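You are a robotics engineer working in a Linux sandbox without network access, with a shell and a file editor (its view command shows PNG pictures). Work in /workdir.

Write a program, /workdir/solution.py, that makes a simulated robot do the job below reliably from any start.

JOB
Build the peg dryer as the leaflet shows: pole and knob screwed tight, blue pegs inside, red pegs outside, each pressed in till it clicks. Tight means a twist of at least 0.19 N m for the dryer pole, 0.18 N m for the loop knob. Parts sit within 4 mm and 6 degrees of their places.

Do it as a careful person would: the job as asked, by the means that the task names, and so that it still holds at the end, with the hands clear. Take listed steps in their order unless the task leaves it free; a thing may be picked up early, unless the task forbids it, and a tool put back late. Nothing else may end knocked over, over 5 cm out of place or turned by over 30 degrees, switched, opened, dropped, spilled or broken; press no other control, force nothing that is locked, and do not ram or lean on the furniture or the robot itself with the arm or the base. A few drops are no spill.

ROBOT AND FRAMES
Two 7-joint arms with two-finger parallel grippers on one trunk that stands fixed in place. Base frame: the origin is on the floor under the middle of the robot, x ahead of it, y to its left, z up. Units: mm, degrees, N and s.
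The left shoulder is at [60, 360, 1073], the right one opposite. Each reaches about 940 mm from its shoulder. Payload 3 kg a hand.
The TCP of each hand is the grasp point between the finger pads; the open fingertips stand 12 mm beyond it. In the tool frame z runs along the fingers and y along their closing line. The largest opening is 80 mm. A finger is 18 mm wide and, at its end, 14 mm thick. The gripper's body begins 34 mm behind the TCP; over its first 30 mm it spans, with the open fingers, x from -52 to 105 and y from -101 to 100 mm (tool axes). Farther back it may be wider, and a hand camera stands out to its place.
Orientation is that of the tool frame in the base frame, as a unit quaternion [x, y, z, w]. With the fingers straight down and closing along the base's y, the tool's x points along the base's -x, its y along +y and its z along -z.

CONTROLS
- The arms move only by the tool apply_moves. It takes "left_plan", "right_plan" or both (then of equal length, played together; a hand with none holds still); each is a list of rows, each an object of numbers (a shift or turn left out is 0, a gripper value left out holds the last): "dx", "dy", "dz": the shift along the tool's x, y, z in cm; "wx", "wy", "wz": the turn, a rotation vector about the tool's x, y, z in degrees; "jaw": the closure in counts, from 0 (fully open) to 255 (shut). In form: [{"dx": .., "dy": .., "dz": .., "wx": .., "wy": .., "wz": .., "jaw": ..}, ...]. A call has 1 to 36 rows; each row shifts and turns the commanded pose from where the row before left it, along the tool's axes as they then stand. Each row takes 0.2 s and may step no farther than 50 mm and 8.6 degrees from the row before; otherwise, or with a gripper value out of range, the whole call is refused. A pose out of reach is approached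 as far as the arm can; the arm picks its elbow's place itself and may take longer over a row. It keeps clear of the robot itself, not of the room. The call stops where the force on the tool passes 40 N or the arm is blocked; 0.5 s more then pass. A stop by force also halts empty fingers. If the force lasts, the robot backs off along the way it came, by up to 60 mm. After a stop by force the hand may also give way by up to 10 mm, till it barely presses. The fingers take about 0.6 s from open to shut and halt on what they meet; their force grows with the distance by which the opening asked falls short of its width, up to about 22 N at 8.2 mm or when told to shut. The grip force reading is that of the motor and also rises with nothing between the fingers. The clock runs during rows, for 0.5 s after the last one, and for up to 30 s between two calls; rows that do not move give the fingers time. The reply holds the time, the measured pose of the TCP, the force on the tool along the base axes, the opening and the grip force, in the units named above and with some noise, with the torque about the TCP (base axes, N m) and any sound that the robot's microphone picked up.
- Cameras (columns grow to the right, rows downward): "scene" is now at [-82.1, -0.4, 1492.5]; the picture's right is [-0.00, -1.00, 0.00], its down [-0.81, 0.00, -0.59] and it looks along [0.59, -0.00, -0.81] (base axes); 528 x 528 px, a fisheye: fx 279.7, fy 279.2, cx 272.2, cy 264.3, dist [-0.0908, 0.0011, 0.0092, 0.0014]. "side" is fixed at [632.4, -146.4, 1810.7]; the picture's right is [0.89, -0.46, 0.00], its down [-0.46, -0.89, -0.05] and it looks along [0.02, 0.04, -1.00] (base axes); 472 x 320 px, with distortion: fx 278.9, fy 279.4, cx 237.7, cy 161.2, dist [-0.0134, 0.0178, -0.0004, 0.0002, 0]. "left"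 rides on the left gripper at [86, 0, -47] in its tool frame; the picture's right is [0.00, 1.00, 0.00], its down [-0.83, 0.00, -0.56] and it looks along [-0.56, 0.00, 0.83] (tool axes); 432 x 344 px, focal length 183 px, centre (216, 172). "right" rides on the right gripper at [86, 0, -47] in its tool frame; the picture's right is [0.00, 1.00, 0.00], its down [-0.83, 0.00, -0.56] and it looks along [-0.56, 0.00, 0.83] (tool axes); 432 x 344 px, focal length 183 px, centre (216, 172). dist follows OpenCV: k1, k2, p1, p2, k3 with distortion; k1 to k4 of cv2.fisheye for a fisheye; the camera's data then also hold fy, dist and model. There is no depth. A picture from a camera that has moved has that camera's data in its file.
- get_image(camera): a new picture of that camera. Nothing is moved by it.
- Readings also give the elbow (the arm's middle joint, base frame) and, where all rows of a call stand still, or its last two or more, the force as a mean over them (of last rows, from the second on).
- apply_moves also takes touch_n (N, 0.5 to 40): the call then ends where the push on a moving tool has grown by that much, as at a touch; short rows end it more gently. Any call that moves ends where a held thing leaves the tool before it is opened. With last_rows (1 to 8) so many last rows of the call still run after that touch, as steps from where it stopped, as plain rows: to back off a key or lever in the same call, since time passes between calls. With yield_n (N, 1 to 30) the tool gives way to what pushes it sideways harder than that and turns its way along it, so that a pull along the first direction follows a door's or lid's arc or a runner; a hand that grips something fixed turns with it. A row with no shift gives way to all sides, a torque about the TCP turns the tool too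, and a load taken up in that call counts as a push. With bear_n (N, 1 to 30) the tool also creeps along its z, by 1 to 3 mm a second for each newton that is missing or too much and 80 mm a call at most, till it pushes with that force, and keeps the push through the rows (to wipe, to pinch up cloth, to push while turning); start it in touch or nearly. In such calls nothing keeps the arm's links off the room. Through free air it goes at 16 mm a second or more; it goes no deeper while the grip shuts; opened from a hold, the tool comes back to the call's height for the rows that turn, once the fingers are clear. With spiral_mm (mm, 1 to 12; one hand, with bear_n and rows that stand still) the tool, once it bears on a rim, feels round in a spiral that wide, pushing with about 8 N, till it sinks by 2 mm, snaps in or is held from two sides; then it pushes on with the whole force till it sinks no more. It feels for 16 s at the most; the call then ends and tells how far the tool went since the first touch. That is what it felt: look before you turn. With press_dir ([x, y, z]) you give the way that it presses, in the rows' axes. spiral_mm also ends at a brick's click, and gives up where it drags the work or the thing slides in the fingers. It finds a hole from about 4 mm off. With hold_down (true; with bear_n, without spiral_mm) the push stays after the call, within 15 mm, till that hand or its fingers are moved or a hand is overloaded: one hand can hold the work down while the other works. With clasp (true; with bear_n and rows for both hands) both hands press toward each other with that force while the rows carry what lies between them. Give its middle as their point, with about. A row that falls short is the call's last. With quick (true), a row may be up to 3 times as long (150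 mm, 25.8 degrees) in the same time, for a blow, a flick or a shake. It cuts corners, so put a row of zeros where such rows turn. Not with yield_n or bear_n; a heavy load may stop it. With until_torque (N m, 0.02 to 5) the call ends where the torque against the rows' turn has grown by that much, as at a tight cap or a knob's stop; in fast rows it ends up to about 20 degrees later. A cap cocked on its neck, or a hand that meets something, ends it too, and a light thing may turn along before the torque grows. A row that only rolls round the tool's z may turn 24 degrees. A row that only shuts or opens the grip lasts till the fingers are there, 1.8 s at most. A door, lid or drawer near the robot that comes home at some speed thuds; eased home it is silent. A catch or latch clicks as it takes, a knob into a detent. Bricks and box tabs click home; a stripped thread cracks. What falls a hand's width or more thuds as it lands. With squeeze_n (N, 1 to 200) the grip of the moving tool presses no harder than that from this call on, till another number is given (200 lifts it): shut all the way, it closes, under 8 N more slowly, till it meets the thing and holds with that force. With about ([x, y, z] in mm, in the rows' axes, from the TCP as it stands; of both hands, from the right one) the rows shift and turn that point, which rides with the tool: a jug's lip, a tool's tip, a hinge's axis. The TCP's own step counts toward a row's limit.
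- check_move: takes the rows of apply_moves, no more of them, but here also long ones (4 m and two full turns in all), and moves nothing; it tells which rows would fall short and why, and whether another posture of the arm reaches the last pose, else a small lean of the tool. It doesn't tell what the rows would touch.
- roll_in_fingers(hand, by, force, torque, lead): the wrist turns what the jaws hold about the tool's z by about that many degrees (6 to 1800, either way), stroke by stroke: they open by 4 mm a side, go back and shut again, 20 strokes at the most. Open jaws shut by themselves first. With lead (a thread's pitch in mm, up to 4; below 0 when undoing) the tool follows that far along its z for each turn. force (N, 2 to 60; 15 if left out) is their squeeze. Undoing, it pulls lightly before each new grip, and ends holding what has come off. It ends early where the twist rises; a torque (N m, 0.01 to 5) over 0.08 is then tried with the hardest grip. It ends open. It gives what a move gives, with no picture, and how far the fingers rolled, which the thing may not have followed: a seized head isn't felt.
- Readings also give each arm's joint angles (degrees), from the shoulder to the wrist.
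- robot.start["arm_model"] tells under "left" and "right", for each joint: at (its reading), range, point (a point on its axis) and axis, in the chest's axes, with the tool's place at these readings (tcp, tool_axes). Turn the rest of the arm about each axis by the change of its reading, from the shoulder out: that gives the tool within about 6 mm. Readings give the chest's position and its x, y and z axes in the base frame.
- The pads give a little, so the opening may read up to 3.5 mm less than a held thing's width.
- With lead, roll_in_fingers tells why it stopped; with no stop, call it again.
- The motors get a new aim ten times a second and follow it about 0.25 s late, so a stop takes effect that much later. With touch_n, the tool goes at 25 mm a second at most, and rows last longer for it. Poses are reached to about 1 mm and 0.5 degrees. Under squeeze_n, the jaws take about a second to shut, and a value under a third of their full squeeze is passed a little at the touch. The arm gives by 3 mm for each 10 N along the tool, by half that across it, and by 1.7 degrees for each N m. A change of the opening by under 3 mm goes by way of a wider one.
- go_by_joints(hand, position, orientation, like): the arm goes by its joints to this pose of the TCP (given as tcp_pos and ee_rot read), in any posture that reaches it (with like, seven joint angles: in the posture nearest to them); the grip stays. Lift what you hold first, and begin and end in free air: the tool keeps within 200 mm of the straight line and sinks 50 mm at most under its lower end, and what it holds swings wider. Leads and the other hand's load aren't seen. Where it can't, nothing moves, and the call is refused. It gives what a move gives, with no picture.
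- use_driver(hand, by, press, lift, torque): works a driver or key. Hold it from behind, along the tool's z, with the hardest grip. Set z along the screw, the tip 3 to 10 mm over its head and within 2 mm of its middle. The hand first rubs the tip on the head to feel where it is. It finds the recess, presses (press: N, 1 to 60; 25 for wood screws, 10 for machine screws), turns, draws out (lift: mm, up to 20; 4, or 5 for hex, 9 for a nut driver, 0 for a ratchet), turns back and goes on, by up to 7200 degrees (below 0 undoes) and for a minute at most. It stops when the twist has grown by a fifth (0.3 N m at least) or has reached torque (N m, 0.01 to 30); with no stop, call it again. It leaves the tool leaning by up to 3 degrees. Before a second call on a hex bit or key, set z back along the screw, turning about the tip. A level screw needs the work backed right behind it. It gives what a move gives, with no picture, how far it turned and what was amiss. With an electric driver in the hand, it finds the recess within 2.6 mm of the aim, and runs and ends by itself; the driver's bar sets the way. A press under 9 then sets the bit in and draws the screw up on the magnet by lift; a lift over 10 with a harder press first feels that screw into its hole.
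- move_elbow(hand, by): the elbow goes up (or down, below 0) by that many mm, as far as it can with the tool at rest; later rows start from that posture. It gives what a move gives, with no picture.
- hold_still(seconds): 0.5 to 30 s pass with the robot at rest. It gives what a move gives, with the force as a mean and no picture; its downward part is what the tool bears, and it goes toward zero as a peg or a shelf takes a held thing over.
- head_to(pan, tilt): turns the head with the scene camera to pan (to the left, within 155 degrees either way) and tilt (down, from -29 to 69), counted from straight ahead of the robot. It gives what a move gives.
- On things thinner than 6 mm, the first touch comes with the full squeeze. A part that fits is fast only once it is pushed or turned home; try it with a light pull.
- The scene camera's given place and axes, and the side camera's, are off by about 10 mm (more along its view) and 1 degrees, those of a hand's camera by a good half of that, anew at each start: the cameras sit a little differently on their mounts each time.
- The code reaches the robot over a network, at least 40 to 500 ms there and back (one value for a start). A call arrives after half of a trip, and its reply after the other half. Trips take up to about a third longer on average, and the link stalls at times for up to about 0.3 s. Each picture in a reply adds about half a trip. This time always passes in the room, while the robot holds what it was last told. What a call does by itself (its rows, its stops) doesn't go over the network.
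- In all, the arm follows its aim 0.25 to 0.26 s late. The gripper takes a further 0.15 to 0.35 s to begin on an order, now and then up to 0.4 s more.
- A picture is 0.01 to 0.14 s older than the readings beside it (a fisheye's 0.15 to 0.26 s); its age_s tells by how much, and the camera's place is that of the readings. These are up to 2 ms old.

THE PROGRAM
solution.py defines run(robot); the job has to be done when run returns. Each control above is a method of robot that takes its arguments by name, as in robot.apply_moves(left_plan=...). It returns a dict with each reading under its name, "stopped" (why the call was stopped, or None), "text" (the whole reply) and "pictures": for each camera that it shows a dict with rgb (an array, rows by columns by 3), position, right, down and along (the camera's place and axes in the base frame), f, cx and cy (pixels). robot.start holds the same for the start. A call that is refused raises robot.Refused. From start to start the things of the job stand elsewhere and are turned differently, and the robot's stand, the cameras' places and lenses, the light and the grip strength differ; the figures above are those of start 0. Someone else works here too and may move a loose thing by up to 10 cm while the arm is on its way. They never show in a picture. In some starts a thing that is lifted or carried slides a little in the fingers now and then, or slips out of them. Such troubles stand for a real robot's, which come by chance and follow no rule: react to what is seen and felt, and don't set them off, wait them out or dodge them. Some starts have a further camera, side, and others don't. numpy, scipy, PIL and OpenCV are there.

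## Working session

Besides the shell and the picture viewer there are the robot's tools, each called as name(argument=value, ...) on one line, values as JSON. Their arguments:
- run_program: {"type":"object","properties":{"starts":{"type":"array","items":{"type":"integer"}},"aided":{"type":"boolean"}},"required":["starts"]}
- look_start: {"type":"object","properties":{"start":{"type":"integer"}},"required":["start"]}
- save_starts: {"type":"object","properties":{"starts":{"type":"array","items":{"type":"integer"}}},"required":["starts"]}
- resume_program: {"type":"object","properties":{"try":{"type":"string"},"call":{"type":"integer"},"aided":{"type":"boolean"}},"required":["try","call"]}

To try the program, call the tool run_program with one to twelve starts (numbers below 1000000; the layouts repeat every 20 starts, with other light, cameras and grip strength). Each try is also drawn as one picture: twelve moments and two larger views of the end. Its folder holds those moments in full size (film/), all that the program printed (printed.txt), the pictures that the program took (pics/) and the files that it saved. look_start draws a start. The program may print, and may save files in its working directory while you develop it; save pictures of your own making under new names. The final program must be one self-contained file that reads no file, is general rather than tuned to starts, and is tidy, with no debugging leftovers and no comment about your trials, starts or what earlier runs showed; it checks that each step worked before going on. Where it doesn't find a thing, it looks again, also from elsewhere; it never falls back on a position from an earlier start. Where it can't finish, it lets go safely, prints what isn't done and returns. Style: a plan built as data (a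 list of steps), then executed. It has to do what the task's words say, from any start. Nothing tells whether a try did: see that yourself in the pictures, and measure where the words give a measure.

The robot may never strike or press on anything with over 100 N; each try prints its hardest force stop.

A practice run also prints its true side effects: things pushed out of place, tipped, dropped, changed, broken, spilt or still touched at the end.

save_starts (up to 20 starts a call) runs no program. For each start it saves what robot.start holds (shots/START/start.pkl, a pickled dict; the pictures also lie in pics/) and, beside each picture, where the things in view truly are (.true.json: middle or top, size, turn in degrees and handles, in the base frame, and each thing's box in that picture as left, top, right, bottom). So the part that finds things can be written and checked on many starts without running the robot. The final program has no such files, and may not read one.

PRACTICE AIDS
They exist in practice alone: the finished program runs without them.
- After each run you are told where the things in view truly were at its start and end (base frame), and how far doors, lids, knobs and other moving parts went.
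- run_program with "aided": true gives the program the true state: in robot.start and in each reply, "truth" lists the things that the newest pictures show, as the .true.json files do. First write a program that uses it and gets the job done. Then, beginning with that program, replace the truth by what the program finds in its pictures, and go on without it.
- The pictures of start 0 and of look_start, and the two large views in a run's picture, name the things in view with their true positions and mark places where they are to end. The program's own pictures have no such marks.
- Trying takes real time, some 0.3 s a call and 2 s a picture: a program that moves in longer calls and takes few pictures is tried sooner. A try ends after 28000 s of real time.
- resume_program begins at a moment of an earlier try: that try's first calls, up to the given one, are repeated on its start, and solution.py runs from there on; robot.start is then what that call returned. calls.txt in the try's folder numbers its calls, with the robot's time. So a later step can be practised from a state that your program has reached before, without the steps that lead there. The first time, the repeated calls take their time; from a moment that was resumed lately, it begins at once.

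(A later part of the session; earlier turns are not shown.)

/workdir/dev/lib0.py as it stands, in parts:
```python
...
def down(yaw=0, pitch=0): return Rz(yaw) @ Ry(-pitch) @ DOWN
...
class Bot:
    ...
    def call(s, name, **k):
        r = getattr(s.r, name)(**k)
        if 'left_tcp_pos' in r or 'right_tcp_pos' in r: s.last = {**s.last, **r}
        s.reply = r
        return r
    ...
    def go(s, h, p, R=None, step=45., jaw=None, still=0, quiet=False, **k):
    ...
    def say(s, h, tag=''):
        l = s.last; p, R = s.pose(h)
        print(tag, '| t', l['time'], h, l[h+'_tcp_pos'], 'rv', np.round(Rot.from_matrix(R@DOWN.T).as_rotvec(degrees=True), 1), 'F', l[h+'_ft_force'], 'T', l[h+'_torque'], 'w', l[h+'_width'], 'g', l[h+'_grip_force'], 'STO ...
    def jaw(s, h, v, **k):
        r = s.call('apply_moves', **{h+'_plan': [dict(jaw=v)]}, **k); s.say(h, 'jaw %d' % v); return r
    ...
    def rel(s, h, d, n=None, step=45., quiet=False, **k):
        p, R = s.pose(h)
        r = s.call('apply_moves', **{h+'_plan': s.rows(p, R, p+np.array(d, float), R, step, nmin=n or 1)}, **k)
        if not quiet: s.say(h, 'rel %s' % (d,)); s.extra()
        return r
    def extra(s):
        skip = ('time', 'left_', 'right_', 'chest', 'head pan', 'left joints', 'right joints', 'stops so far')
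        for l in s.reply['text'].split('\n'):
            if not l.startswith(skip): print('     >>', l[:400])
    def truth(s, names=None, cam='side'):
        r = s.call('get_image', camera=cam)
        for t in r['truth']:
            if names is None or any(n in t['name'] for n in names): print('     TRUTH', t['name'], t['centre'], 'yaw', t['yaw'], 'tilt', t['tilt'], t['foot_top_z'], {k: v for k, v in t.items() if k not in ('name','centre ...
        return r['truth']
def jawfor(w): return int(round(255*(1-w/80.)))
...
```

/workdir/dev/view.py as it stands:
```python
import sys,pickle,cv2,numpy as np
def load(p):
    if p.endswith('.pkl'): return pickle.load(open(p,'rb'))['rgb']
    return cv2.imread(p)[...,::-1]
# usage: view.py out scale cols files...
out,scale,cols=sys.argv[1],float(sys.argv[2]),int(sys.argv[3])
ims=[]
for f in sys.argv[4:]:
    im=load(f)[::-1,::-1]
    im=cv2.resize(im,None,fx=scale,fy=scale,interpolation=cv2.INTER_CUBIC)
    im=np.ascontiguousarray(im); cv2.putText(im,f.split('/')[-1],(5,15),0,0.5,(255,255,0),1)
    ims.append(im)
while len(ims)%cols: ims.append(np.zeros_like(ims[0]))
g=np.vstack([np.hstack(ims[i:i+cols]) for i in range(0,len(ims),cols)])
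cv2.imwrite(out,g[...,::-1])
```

```bash
cd /workdir; R=$(ls -d runs/* | tail -1); echo $R; cat $R/printed.txt | cut -c1-250 | head -22;  python3 dev/view.py pics/a.png 2 2 $R/{poleside,poleside3,poleside4,poleover}.pkl; tail -1 $R/calls.txt
```

```text
runs/009_start6
go [ 740 -170 1010] | t 109.1 right [739.8, -170.5, 1009.9] rv [-0.2  0.1 -0.1] F [-0.1, -0.5, -1.2] T [0.06, 0.02, 0.01] w 11.3 g 23.9 
go [ 665  -30 1010] | t 111.2 right [664.7, -30.3, 1009.9] rv [ 0.3 -0.1  0.5] F [0.3, -0.2, -1.3] T [0.03, 0.0, 0.0] w 11.3 g 23.8 
2mm [665.0, -29.4, 1008.8]
2mm [665.1, -29.5, 1006.4]
2mm [665.3, -29.4, 1005.1]
2mm [665.3, -29.4, 1002.6]
2mm [665.2, -29.5, 999.9]
2mm [665.4, -29.3, 998.8]
2mm [665.1, -29.5, 996.5]
2mm [665.0, -29.4, 995.0]
4mm [665.2, -29.3, 990.8]
4mm [665.1, -29.1, 986.7]
4mm [665.2, -29.3, 982.8]
4mm [665.4, -29.4, 979.1]
up [665.3, -29.5, 1008.5]
go [640 200 900] | t 125.3 left [640.4, 200.3, 900.6] rv [-23.5 -23.4 -87.8] F [0.3, 0.2, 0.5] T [0.07, -0.03, 0.04] w 80.0 g 0.0 
go [660  90 830] | t 126.6 left [659.2, 89.3, 830.7] rv [-35.1 -35.2 -85. ] F [0.4, 0.4, 0.2] T [-0.01, 0.01, -0.03] w 80.0 g 0.1 
fine [665.3 -30.2 955. ] (4) | t 130.4 right [665.6, -29.6, 954.9] rv [ 0.5  0.3 -0.1] F [-0.6, 0.3, -1.2] T [-0.02, 0.0, -0.01] w 11.3 g 24.0 
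rel [0, 0, -20] | t 134.5 right [665.8, -30.3, 940.5] rv [ 0.3  0.3 -0.1] F [1.1, -0.1, 0.1] T [-0.05, -0.06, 0.0] w 11.3 g 24.2 STOP
     >> stopped in row 16 (right hand): the force on the tool changed by as much as was asked; the commanded pose now lies on the row's line, as far along as the tool got
     TRUTH weighted foot [666.0, -30.0, 767.0] yaw -90.0 tilt 0 [749.0, 785.0] {}
     TRUTH dryer pole [666.0, -30.0, 874.0] yaw -90.0 tilt 0 [776.0, 973.0] {}
142 217.4 s get_image
```

View /workdir/pics/a.png

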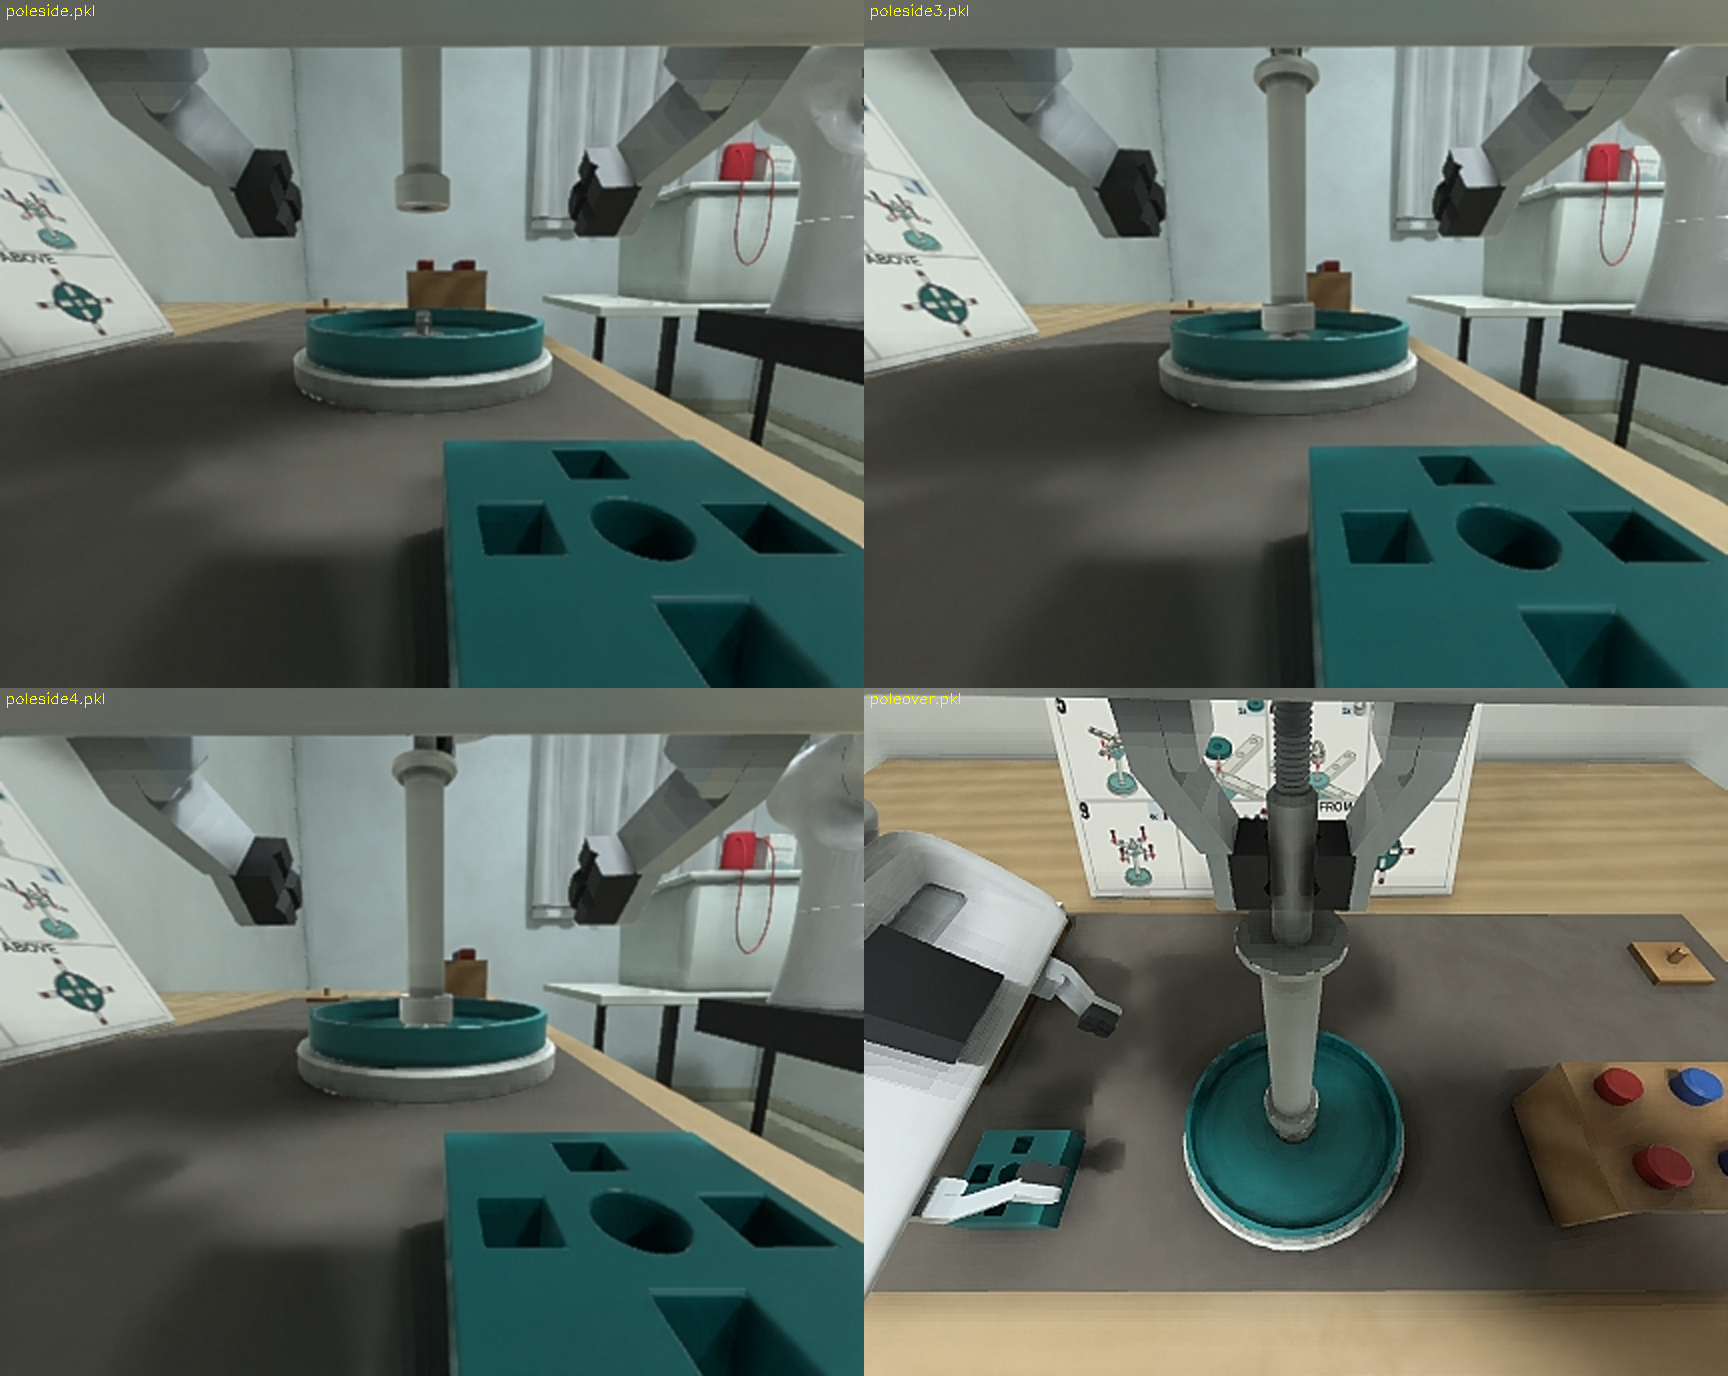

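```bash
cd /workdir; cat > dev/e7.py <<'E'
def run(robot):
    b = Bot(robot); h = 'right'
    b.go(h, [740, -170, 1010], down(100), step=25)
    b.go(h, [665, -30, 975], down(215), step=25)
    for z in (965, 960, 955): b.go(h, [665.6, -30.0, z], down(215))
    b.rel(h, [0, 0, -20], n=10, touch_n=3); b.truth(['pole', 'foot'])
    for i in range(6):
        r = b.call('apply_moves', right_plan=[dict(wz=20., dz=0.15*20/360)]*14, until_torque=0.08); b.say(h, 'turn'); b.extra(); b.truth(['pole', 'foot'])
        if r['stopped']: break
        b.jaw(h, jawfor(22))
        b.call('apply_moves', right_plan=[dict(wz=-20.)]*14); b.say(h, 'back')
        b.jaw(h, 255)
    for i in range(14):
        b.call('apply_moves', right_plan=[dict(wz=4.), dict(dx=0.), dict(dx=0.), dict(dx=0.)]); b.say(h, 'tight'); b.extra()
        if i % 3 == 2: b.truth(['pole', 'foot'])
    print(b.reply['text'])
    b.jaw(h, jawfor(30)); b.rel(h, [0, 0, 60]); b.truth(['pole', 'foot'])
E
cat dev/lib0.py dev/e7.py > solution.py
```

```text
(no output)
```

resume_program(try="runs/008_start6", call=103, aided=true)

```text
start 6: the program ran to its end; ended at 176 s after 45 calls; force stops 0; side effects: none; picture: runs/010_start6/film.png
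truly, at the start (base frame, mm): weighted foot middle [760.0, -20.0, 767.0], turned -90.0 degrees; drip dish middle [820.0, -245.0, 758.0], turned -90.0 degrees; square hub middle [630.0, 145.0, 760.0], turned -90.0 degrees; lock disc middle [630.0, 240.0, 753.0], turned -90.0 degrees; dryer arm middle [717.0, 260.0, 766.0], turned -90.0 degrees; dryer arm middle [769.0, 260.0, 766.0], turned -90.0 degrees; dryer arm middle [821.0, 260.0, 766.0], turned -90.0 degrees; dryer arm middle [873.0, 260.0, 766.0], turned -90.0 degrees; dryer pole middle [830.0, -395.0, 855.0], turned -90.0 degrees; loop knob middle [630.0, 330.0, 770.0], turned -90.0 degrees; fork peg middle [622.0, -352.0, 790.0], turned -90.0 degrees; fork peg middle [667.0, -352.0, 790.0], turned -90.0 degrees; fork peg middle [622.0, -262.0, 790.0], turned -90.0 degrees; fork peg middle [667.0, -217.0, 790.0], turned -90.0 degrees; fork peg middle [622.0, -307.0, 790.0], turned -90.0 degrees; fork peg middle [667.0, -307.0, 790.0], turned -90.0 degrees
truly, at the end (base frame, mm): weighted foot middle [665.0, -30.0, 767.0], turned -90.0 degrees; drip dish middle [665.0, -30.0, 772.0], turned -90.0 degrees; square hub middle [630.0, 145.0, 760.0], turned -90.0 degrees; lock disc middle [630.0, 240.0, 753.0], turned -90.0 degrees; dryer arm middle [717.0, 260.0, 766.0], turned -90.0 degrees; dryer arm middle [769.0, 260.0, 766.0], turned -90.0 degrees; dryer arm middle [821.0, 260.0, 766.0], turned -90.0 degrees; dryer arm middle [873.0, 260.0, 766.0], turned -90.0 degrees; dryer pole middle [665.0, -30.0, 870.0], turned 141.0 degrees; loop knob middle [630.0, 330.0, 770.0], turned -90.0 degrees; fork peg middle [622.0, -352.0, 790.0], turned -90.0 degrees; fork peg middle [667.0, -352.0, 790.0],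 turned -90.0 degrees; fork peg middle [622.0, -262.0, 790.0], turned -90.0 degrees; fork peg middle [667.0, -217.0, 790.0], turned -90.0 degrees; fork peg middle [622.0, -307.0, 790.0], turned -90.0 degrees; fork peg middle [667.0, -307.0, 790.0], turned -90.0 degrees
4.9] F [0.4, -0.8, 0.1] T [0.02, 0.0, 0.09] w 11.5 g 23.8 
tight | t 164.1 right [665.9, -30.0, 935.4] rv [  0.   -0.1 -38.9] F [-0.3, 0.6, 0.0] T [-0.02, -0.01, 0.06] w 11.5 g 24.1 
tight | t 165.5 right [666.1, -30.2, 935.4] rv [  0.   -0.1 -42.7] F [1.0, -0.9, -0.3] T [-0.03, -0.02, 0.04] w 11.5 g 24.0 
     TRUTH weighted foot [665.0, -30.0, 767.0] yaw -90.0 tilt 0 [749.0, 785.0] {}
     TRUTH dryer pole [665.0, -30.0, 870.0] yaw 141.0 tilt 0 [771.0, 968.0] {}
tight | t 167.1 right [665.9, -30.0, 935.4] rv [  0.   -0.1 -46.7] F [-0.9, 0.4, 0.2] T [-0.01, 0.01, 0.05] w 11.5 g 24.4 
tight | t 168.6 right [666.0, -30.2, 935.4] rv [  0.   -0.1 -50.6] F [0.3, -0.2, 0.1] T [0.02, -0.01, 0.06] w 11.4 g 24.2 
tight | t 170.0 right [665.9, -30.2, 935.5] rv [  0.   -0.1 -54.8] F [0.1, -0.2, -1.2] T [-0.03, 0.04, 0.11] w 11.4 g 24.1 
     TRUTH weighted foot [665.0, -30.0, 767.0] yaw -90.0 tilt 0 [749.0, 785.0] {}
     TRUTH dryer pole [665.0, -30.0, 870.0] yaw 141.0 tilt 0 [771.0, 968.0] {}
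tight | t 171.6 right [666.1, -30.2, 935.5] rv [ -0.1  -0.2 -58.6] F [-0.9, -2.0, 0.4] T [-0.01, -0.02, 0.12] w 11.5 g 23.6 
tight | t 173.1 right [665.8, -30.1, 935.5] rv [  0.    0.1 -62.8] F [0.1, -0.6, -0.8] T [0.0, 0.03, 0.08] w 11.5 g 23.4 
time: 173.1
left_tcp_pos: [548.7, 350.1, 1049.7]
left_ee_rot: [0.0, 1.0, 0.0, 0.0]
left_ft_force: [0.1, -0.3, -0.8]
left_mean force: [0.02, -0.1, 0.37]
left_torque: [-0.02, -0.02, -0.01]
left_width: 80.0
left_grip_force: 0.0
left_joint angles: [7.2, -8.7, -5.9, 131.7, -1.1, 56.9, 2.0]
left_elbow: [93.7, 362.2, 1394.9]
right_tcp_pos: [665.8, -30.1, 935.5]
right_ee_rot: [0.521, 0.854, 0.0, -0.001]
right_ft_force: [0.1, -0.6, -0.8]
right_mean force: [-0.42, -0.83, -0.17]
right_torque: [0.0, 0.03, 0.08]
right_width: 11.5
right_grip_force: 23.4
right_joint angles: [36.3, 32.9, -9.2, 92.4, 6.3, 55.2, 87.7]
right_elbow: [260.0, -231.2, 1296.4]
right joints allow a turn about the tool's z of: [50.0, -320.0]
chest position: [0.1, 0.1, 1073.1]
chest axes: [[1.0, 0.0, 0.0], [0.0, 1.0, 0.0], [0.0, 0.0, 1.0]]
head pan, tilt: [0.0, 40.0]
jaw 159 | t 174.3 right [665.8, -30.1, 935.5] rv [  0.1   0.2 -62.8] F [-0.2, -0.8, 0.6] T [0.02, 0.0, -0.01] w 29.4 g 0.0 
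rel [0, 0, 60] | t 175.3 right [665.4, -29.6, 995.0] rv [  0.    0.1 -62.8] F [0.4, -0.1, -1.0] T [-0.01, 0.01, 0.01] w 29.4 g 0.1 
     TRUTH weighted foot [665.0, -30.0, 767.0] yaw -90.0 tilt 0 [749.0, 785.0] {}
     TRUTH dryer pole [665.0, -30.0, 870.0] yaw 141.0 tilt 0 [771.0, 968.0] {}
```

```bash
cd /workdir; R=$(ls -d runs/* | tail -1); echo $R; cat $R/printed.txt | cut -c1-220 | grep -v "^left\|^right\|^chest\|foot"; tail -1 $R/calls.txt
```

```text
runs/010_start6
go [ 740 -170 1010] | t 109.9 right [740.4, -169.4, 1010.8] rv [-0.1 -0.1 99.7] F [-0.2, -0.1, -0.9] T [0.02, 0.01, 0.01] w 11.3 g 23.9 
go [665 -30 975] | t 113.8 right [663.1, -31.6, 974.4] rv [   0.3    0.2 -144.7] F [0.2, 0.1, -1.1] T [0.0, -0.01, -0.01] w 11.3 g 23.8 
go [665.6 -30.  965. ] | t 114.6 right [665.7, -30.0, 965.0] rv [  -0.6   -0.5 -144.7] F [-0.3, 0.5, -0.8] T [-0.04, -0.02, 0.02] w 11.3 g 23.9 
go [665.6 -30.  960. ] | t 115.4 right [666.0, -29.9, 960.3] rv [   0.3   -0.  -145.3] F [-0.1, -0.4, -0.3] T [-0.04, 0.0, -0.04] w 11.3 g 23.5 
go [665.6 -30.  955. ] | t 116.2 right [664.9, -28.9, 955.0] rv [  -0.3    0.3 -144.8] F [-0.6, 0.3, -0.5] T [0.01, 0.0, 0.02] w 11.3 g 23.4 
rel [0, 0, -20] | t 118.7 right [665.7, -30.2, 940.3] rv [  -0.2    0.2 -144.8] F [-1.7, -1.6, -0.7] T [0.04, -0.04, 0.03] w 11.3 g 23.8 STOP
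     >> stopped in row 9 (right hand): the force on the tool changed by as much as was asked; the commanded pose now lies on the row's line, as far along as the tool got
     TRUTH dryer pole [666.0, -30.0, 874.0] yaw 125.0 tilt 0 [776.0, 973.0] {}
turn | t 122.3 right [665.3, -30.3, 939.3] rv [  0.1   0.  -65.2] F [3.0, -2.8, -3.1] T [-0.04, 0.01, 0.01] w 11.3 g 24.2 
     TRUTH dryer pole [665.0, -30.0, 873.0] yaw -155.0 tilt 0 [774.0, 972.0] {}
jaw 185 | t 124.2 right [665.5, -30.3, 939.2] rv [  0.1   0.  -65.3] F [-0.6, -0.2, 0.0] T [-0.02, 0.01, -0.02] w 21.4 g 0.0 
back | t 127.6 right [665.2, -29.2, 938.7] rv [   0.2   -0.  -144.6] F [0.2, 0.0, -0.5] T [0.03, 0.02, -0.02] w 21.4 g 0.0 
jaw 255 | t 128.8 right [665.5, -29.9, 939.7] rv [   0.2   -0.  -145. ] F [1.4, -1.2, -0.3] T [-0.04, 0.02, 0.04] w 11.3 g 24.1 
turn | t 132.4 right [665.6, -29.8, 938.3] rv [  0.1  -0.1 -65. ] F [-1.1, -1.5, -0.2] T [-0.07, 0.05, -0.01] w 11.3 g 24.6 
     TRUTH dryer pole [666.0, -30.0, 872.0] yaw -75.0 tilt 0 [773.0, 970.0] {}
jaw 185 | t 133.8 right [665.5, -29.1, 937.7] rv [  0.1  -0.1 -64.9] F [0.0, 0.0, 0.1] T [-0.03, -0.04, 0.01] w 21.4 g 0.1 
back | t 137.2 right [664.6, -29.7, 937.3] rv [   0.2    0.2 -144.4] F [0.1, -0.1, -1.2] T [-0.04, 0.03, -0.03] w 21.4 g 0.0 
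jaw 255 | t 138.5 right [665.5, -30.0, 938.3] rv [   0.3    0.2 -144.7] F [1.8, -1.7, 0.0] T [-0.06, -0.02, 0.02] w 11.5 g 23.7 
turn | t 142.5 right [665.5, -29.8, 937.0] rv [  0.1   0.  -65.3] F [-1.4, -2.8, 1.5] T [-0.04, 0.06, 0.0] w 11.5 g 23.6 
     TRUTH dryer pole [666.0, -30.0, 871.0] yaw 5.0 tilt 0 [772.0, 969.0] {}
jaw 185 | t 144.3 right [665.5, -29.8, 937.1] rv [  0.1   0.  -65.3] F [-0.3, -0.4, -0.5] T [0.01, 0.0, 0.03] w 21.7 g 0.0 
back | t 147.9 right [665.4, -30.0, 936.8] rv [  -0.2    0.2 -144.6] F [0.8, 1.6, 0.1] T [0.01, 0.03, 0.0] w 21.7 g 0.1 
jaw 255 | t 148.9 right [665.2, -29.9, 936.5] rv [  -0.2    0.2 -144.8] F [0.4, -1.0, -0.7] T [-0.05, 0.02, 0.01] w 11.5 g 23.8 
turn | t 152.0 right [666.3, -29.7, 935.4] rv [ 0.  -0.1 -6.7] F [0.5, -1.6, -0.8] T [-0.01, -0.07, 0.06] w 11.5 g 24.4 STOP
     >> stopped in row 13 (right hand): the torque grew by the amount asked; the commanded pose is now the measured one
     TRUTH dryer pole [665.0, -30.0, 870.0] yaw 143.0 tilt 0 [771.0, 968.0] {}
tight | t 153.7 right [666.3, -29.9, 935.4] rv [  0.1  -0.1 -10.7] F [0.7, -0.6, -0.1] T [-0.03, -0.01, 0.13] w 11.5 g 23.9 
tight | t 155.1 right [666.3, -30.1, 935.4] rv [  0.1  -0.1 -14.9] F [2.4, 0.6, 0.3] T [-0.02, -0.03, 0.11] w 11.5 g 23.9 
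tight | t 156.5 right [666.2, -30.0, 935.4] rv [  0.   -0.1 -18.9] F [-0.4, -0.1, -0.2] T [-0.03, 0.0, 0.06] w 11.5 g 23.5 
     TRUTH dryer pole [665.0, -30.0, 870.0] yaw 141.0 tilt 0 [771.0, 968.0] {}
tight | t 158.1 right [666.4, -30.1, 935.4] rv [  0.   -0.1 -23. ] F [0.3, 0.0, -0.2] T [0.06, 0.01, 0.05] w 11.5 g 24.1 
tight | t 159.6 right [666.6, -30.1, 935.4] rv [  0.   -0.1 -26.8] F [0.0, -2.3, -0.3] T [0.0, 0.02, 0.12] w 11.4 g 23.8 
tight | t 161.0 right [666.4, -30.0, 935.4] rv [ -0.1  -0.1 -31. ] F [-0.4, -3.4, 0.8] T [-0.03, 0.07, 0.14] w 11.4 g 24.5 
     TRUTH dryer pole [665.0, -30.0, 870.0] yaw 141.0 tilt 0 [771.0, 968.0] {}
tight | t 162.6 right [666.0, -30.0, 935.4] rv [  0.1  -0.1 -34.9] F [0.4, -0.8, 0.1] T [0.02, 0.0, 0.09] w 11.5 g 23.8 
tight | t 164.1 right [665.9, -30.0, 935.4] rv [  0.   -0.1 -38.9] F [-0.3, 0.6, 0.0] T [-0.02, -0.01, 0.06] w 11.5 g 24.1 
tight | t 165.5 right [666.1, -30.2, 935.4] rv [  0.   -0.1 -42.7] F [1.0, -0.9, -0.3] T [-0.03, -0.02, 0.04] w 11.5 g 24.0 
     TRUTH dryer pole [665.0, -30.0, 870.0] yaw 141.0 tilt 0 [771.0, 968.0] {}
tight | t 167.1 right [665.9, -30.0, 935.4] rv [  0.   -0.1 -46.7] F [-0.9, 0.4, 0.2] T [-0.01, 0.01, 0.05] w 11.5 g 24.4 
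tight | t 168.6 right [666.0, -30.2, 935.4] rv [  0.   -0.1 -50.6] F [0.3, -0.2, 0.1] T [0.02, -0.01, 0.06] w 11.4 g 24.2 
tight | t 170.0 right [665.9, -30.2, 935.5] rv [  0.   -0.1 -54.8] F [0.1, -0.2, -1.2] T [-0.03, 0.04, 0.11] w 11.4 g 24.1 
     TRUTH dryer pole [665.0, -30.0, 870.0] yaw 141.0 tilt 0 [771.0, 968.0] {}
tight | t 171.6 right [666.1, -30.2, 935.5] rv [ -0.1  -0.2 -58.6] F [-0.9, -2.0, 0.4] T [-0.01, -0.02, 0.12] w 11.5 g 23.6 
tight | t 173.1 right [665.8, -30.1, 935.5] rv [  0.    0.1 -62.8] F [0.1, -0.6, -0.8] T [0.0, 0.03, 0.08] w 11.5 g 23.4 
time: 173.1
head pan, tilt: [0.0, 40.0]
jaw 159 | t 174.3 right [665.8, -30.1, 935.5] rv [  0.1   0.2 -62.8] F [-0.2, -0.8, 0.6] T [0.02, 0.0, -0.01] w 29.4 g 0.0 
rel [0, 0, 60] | t 175.3 right [665.4, -29.6, 995.0] rv [  0.    0.1 -62.8] F [0.4, -0.1, -1.0] T [-0.01, 0.01, 0.01] w 29.4 g 0.1 
     TRUTH dryer pole [665.0, -30.0, 870.0] yaw 141.0 tilt 0 [771.0, 968.0] {}
148 175.4 s get_image
```

```bash
cd /workdir; ls; ls dev runs; cat dev/lib0.py; cat dev/e7.py
```

```text
dev
pics
runs
shots
solution.py
start0
dev:
e1.py
e2.py
e3.py
e4.py
e5.py
e6.py
e7.py
lib0.py
m1.py
m2.py
mL6.npy
meas.py
view.py

runs:
002_start1
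003_start0
004_start1
005_start4
006_start6
007_start6
008_start6
009_start6
010_start6
import numpy as np, cv2, pickle, json
from scipy.spatial.transform import Rotation as Rot
DOWN = np.diag([-1.0, 1.0, -1.0])
def Rz(a): return Rot.from_euler('z', a, degrees=True).as_matrix()
def Ry(a): return Rot.from_euler('y', a, degrees=True).as_matrix()
def Rx(a): return Rot.from_euler('x', a, degrees=True).as_matrix()
def down(yaw=0, pitch=0): return Rz(yaw) @ Ry(-pitch) @ DOWN
CAM = np.array([86., 0, -47])
ALONG = np.array([-0.5621, 0, 0.8271])
class Bot:
    def __init__(s, robot):
        s.r = robot; s.last = robot.start; s.n = 0
    def pose(s, h):
        return np.array(s.last[h+'_tcp_pos'], float), Rot.from_quat(s.last[h+'_ee_rot']).as_matrix()
    def call(s, name, **k):
        r = getattr(s.r, name)(**k)
        if 'left_tcp_pos' in r or 'right_tcp_pos' in r: s.last = {**s.last, **r}
        s.reply = r
        return r
    def rows(s, p0, R0, p1, R1, step=45., turn=7.5, nmin=1, h=None):
        def split(R):
            M = R@DOWN.T; z = M[:, 2]; ax = np.cross([0, 0, 1], z); n = np.linalg.norm(ax)
            sw = ax/n*np.arctan2(n, z[2]) if n > 1e-9 else np.zeros(3)
            T = Rot.from_rotvec(sw).as_matrix().T@M; yaw = np.degrees(np.arctan2(T[1, 0], T[0, 0]))
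            return sw, yaw
        (s0, y0), (s1, y1) = split(R0), split(R1)
        if h:
            mid = -65 if h == 'left' else 60
            y0 = (y0-mid+180) % 360+mid-180; y1 = (y1-mid+180) % 360+mid-180
        else: y1 = y0+(y1-y0+180) % 360-180
        n = int(max(nmin, np.ceil(np.linalg.norm(p1-p0)/step), np.ceil(np.hypot(y1-y0, np.degrees(np.linalg.norm(s1-s0)))/turn)))
        out = []; R = R0
        for i in range(1, n+1):
            t = i/n; Q = Rot.from_rotvec(s0+(s1-s0)*t).as_matrix()@down(y0+(y1-y0)*t)
            d = R.T @ (p1-p0)/n/10; w = Rot.from_matrix(R.T@Q).as_rotvec(degrees=True)
            out.append(dict(dx=d[0], dy=d[1], dz=d[2], wx=w[0], wy=w[1], wz=w[2])); R = Q
        return [{k: float(v) for k, v in r.items()} for r in out]
    def go(s, h, p, R=None, step=45., jaw=None, still=0, quiet=False, **k):
        p0, R0 = s.pose(h)
        if R is None: R = R0
        rows = s.rows(p0, R0, np.array(p, float), R, step, h=h) + [dict(dx=0.) for _ in range(still)]
        if jaw is not None: rows[0]['jaw'] = jaw
        for i in range(0, len(rows), 36):
            r = s.call('apply_moves', **{h+'_plan': rows[i:i+36]}, **k)
            if r['stopped']: break
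        if not quiet or r['stopped']: s.say(h, 'go %s' % np.round(p, 1)); s.extra()
        return r
    def say(s, h, tag=''):
        l = s.last; p, R = s.pose(h)
        print(tag, '| t', l['time'], h, l[h+'_tcp_pos'], 'rv', np.round(Rot.from_matrix(R@DOWN.T).as_rotvec(degrees=True), 1), 'F', l[h+'_ft_force'], 'T', l[h+'_torque'], 'w', l[h+'_width'], 'g', l[h+'_grip_force'], 'STOP' if s.reply.get('stopped') else '')
    def jaw(s, h, v, **k):
        r = s.call('apply_moves', **{h+'_plan': [dict(jaw=v)]}, **k); s.say(h, 'jaw %d' % v); return r
    def snap(s, cam, name):
        r = s.call('get_image', camera=cam)
        pic = dict(r['pictures'][cam]); pic['truth'] = r.get('truth'); pic['state'] = {k: v for k, v in s.last.items() if k not in ('pictures', 'text', 'arm_model','truth')}
        pickle.dump(pic, open(name+'.pkl', 'wb'))
        return pic
    def look(s, h, target, dist, yaw, pitch, name):
        R = down(yaw, pitch)
        p = np.array(target, float) - R @ (CAM + dist*ALONG)
        s.go(h, p, R)
        return s.snap(h, name)
    def fine(s, h, p, R, tol=0.6, n=4, **k):
        p = np.array(p, float)
        for i in range(n):
            s.go(h, p, R, quiet=True, **k)
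            q, Q = s.pose(h)
            if s.reply['stopped'] or (np.linalg.norm(q-p) < tol and Rot.from_matrix(Q.T@R).magnitude() < 0.004): break
        s.say(h, 'fine %s (%d)' % (np.round(p, 1), i+1))
    def rel(s, h, d, n=None, step=45., quiet=False, **k):
        p, R = s.pose(h)
        r = s.call('apply_moves', **{h+'_plan': s.rows(p, R, p+np.array(d, float), R, step, nmin=n or 1)}, **k)
        if not quiet: s.say(h, 'rel %s' % (d,)); s.extra()
        return r
    def extra(s):
        skip = ('time', 'left_', 'right_', 'chest', 'head pan', 'left joints', 'right joints', 'stops so far')
        for l in s.reply['text'].split('\n'):
            if not l.startswith(skip): print('     >>', l[:400])
    def truth(s, names=None, cam='side'):
        r = s.call('get_image', camera=cam)
        for t in r['truth']:
            if names is None or any(n in t['name'] for n in names): print('     TRUTH', t['name'], t['centre'], 'yaw', t['yaw'], 'tilt', t['tilt'], t['foot_top_z'], {k: v for k, v in t.items() if k not in ('name','centre','yaw','tilt','foot_top_z','size','box')})
        return r['truth']
def jawfor(w): return int(round(255*(1-w/80.)))
def find(tr, name): return [np.array(t['centre']) for t in tr if t['name'] == name]
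def run(robot):
    b = Bot(robot); h = 'right'
    b.go(h, [740, -170, 1010], down(100), step=25)
    b.go(h, [665, -30, 975], down(215), step=25)
    for z in (965, 960, 955): b.go(h, [665.6, -30.0, z], down(215))
    b.rel(h, [0, 0, -20], n=10, touch_n=3); b.truth(['pole', 'foot'])
    for i in range(6):
        r = b.call('apply_moves', right_plan=[dict(wz=20., dz=0.15*20/360)]*14, until_torque=0.08); b.say(h, 'turn'); b.extra(); b.truth(['pole', 'foot'])
        if r['stopped']: break
        b.jaw(h, jawfor(22))
        b.call('apply_moves', right_plan=[dict(wz=-20.)]*14); b.say(h, 'back')
        b.jaw(h, 255)
    for i in range(14):
        b.call('apply_moves', right_plan=[dict(wz=4.), dict(dx=0.), dict(dx=0.), dict(dx=0.)]); b.say(h, 'tight'); b.extra()
        if i % 3 == 2: b.truth(['pole', 'foot'])
    print(b.reply['text'])
    b.jaw(h, jawfor(30)); b.rel(h, [0, 0, 60]); b.truth(['pole', 'foot'])
```

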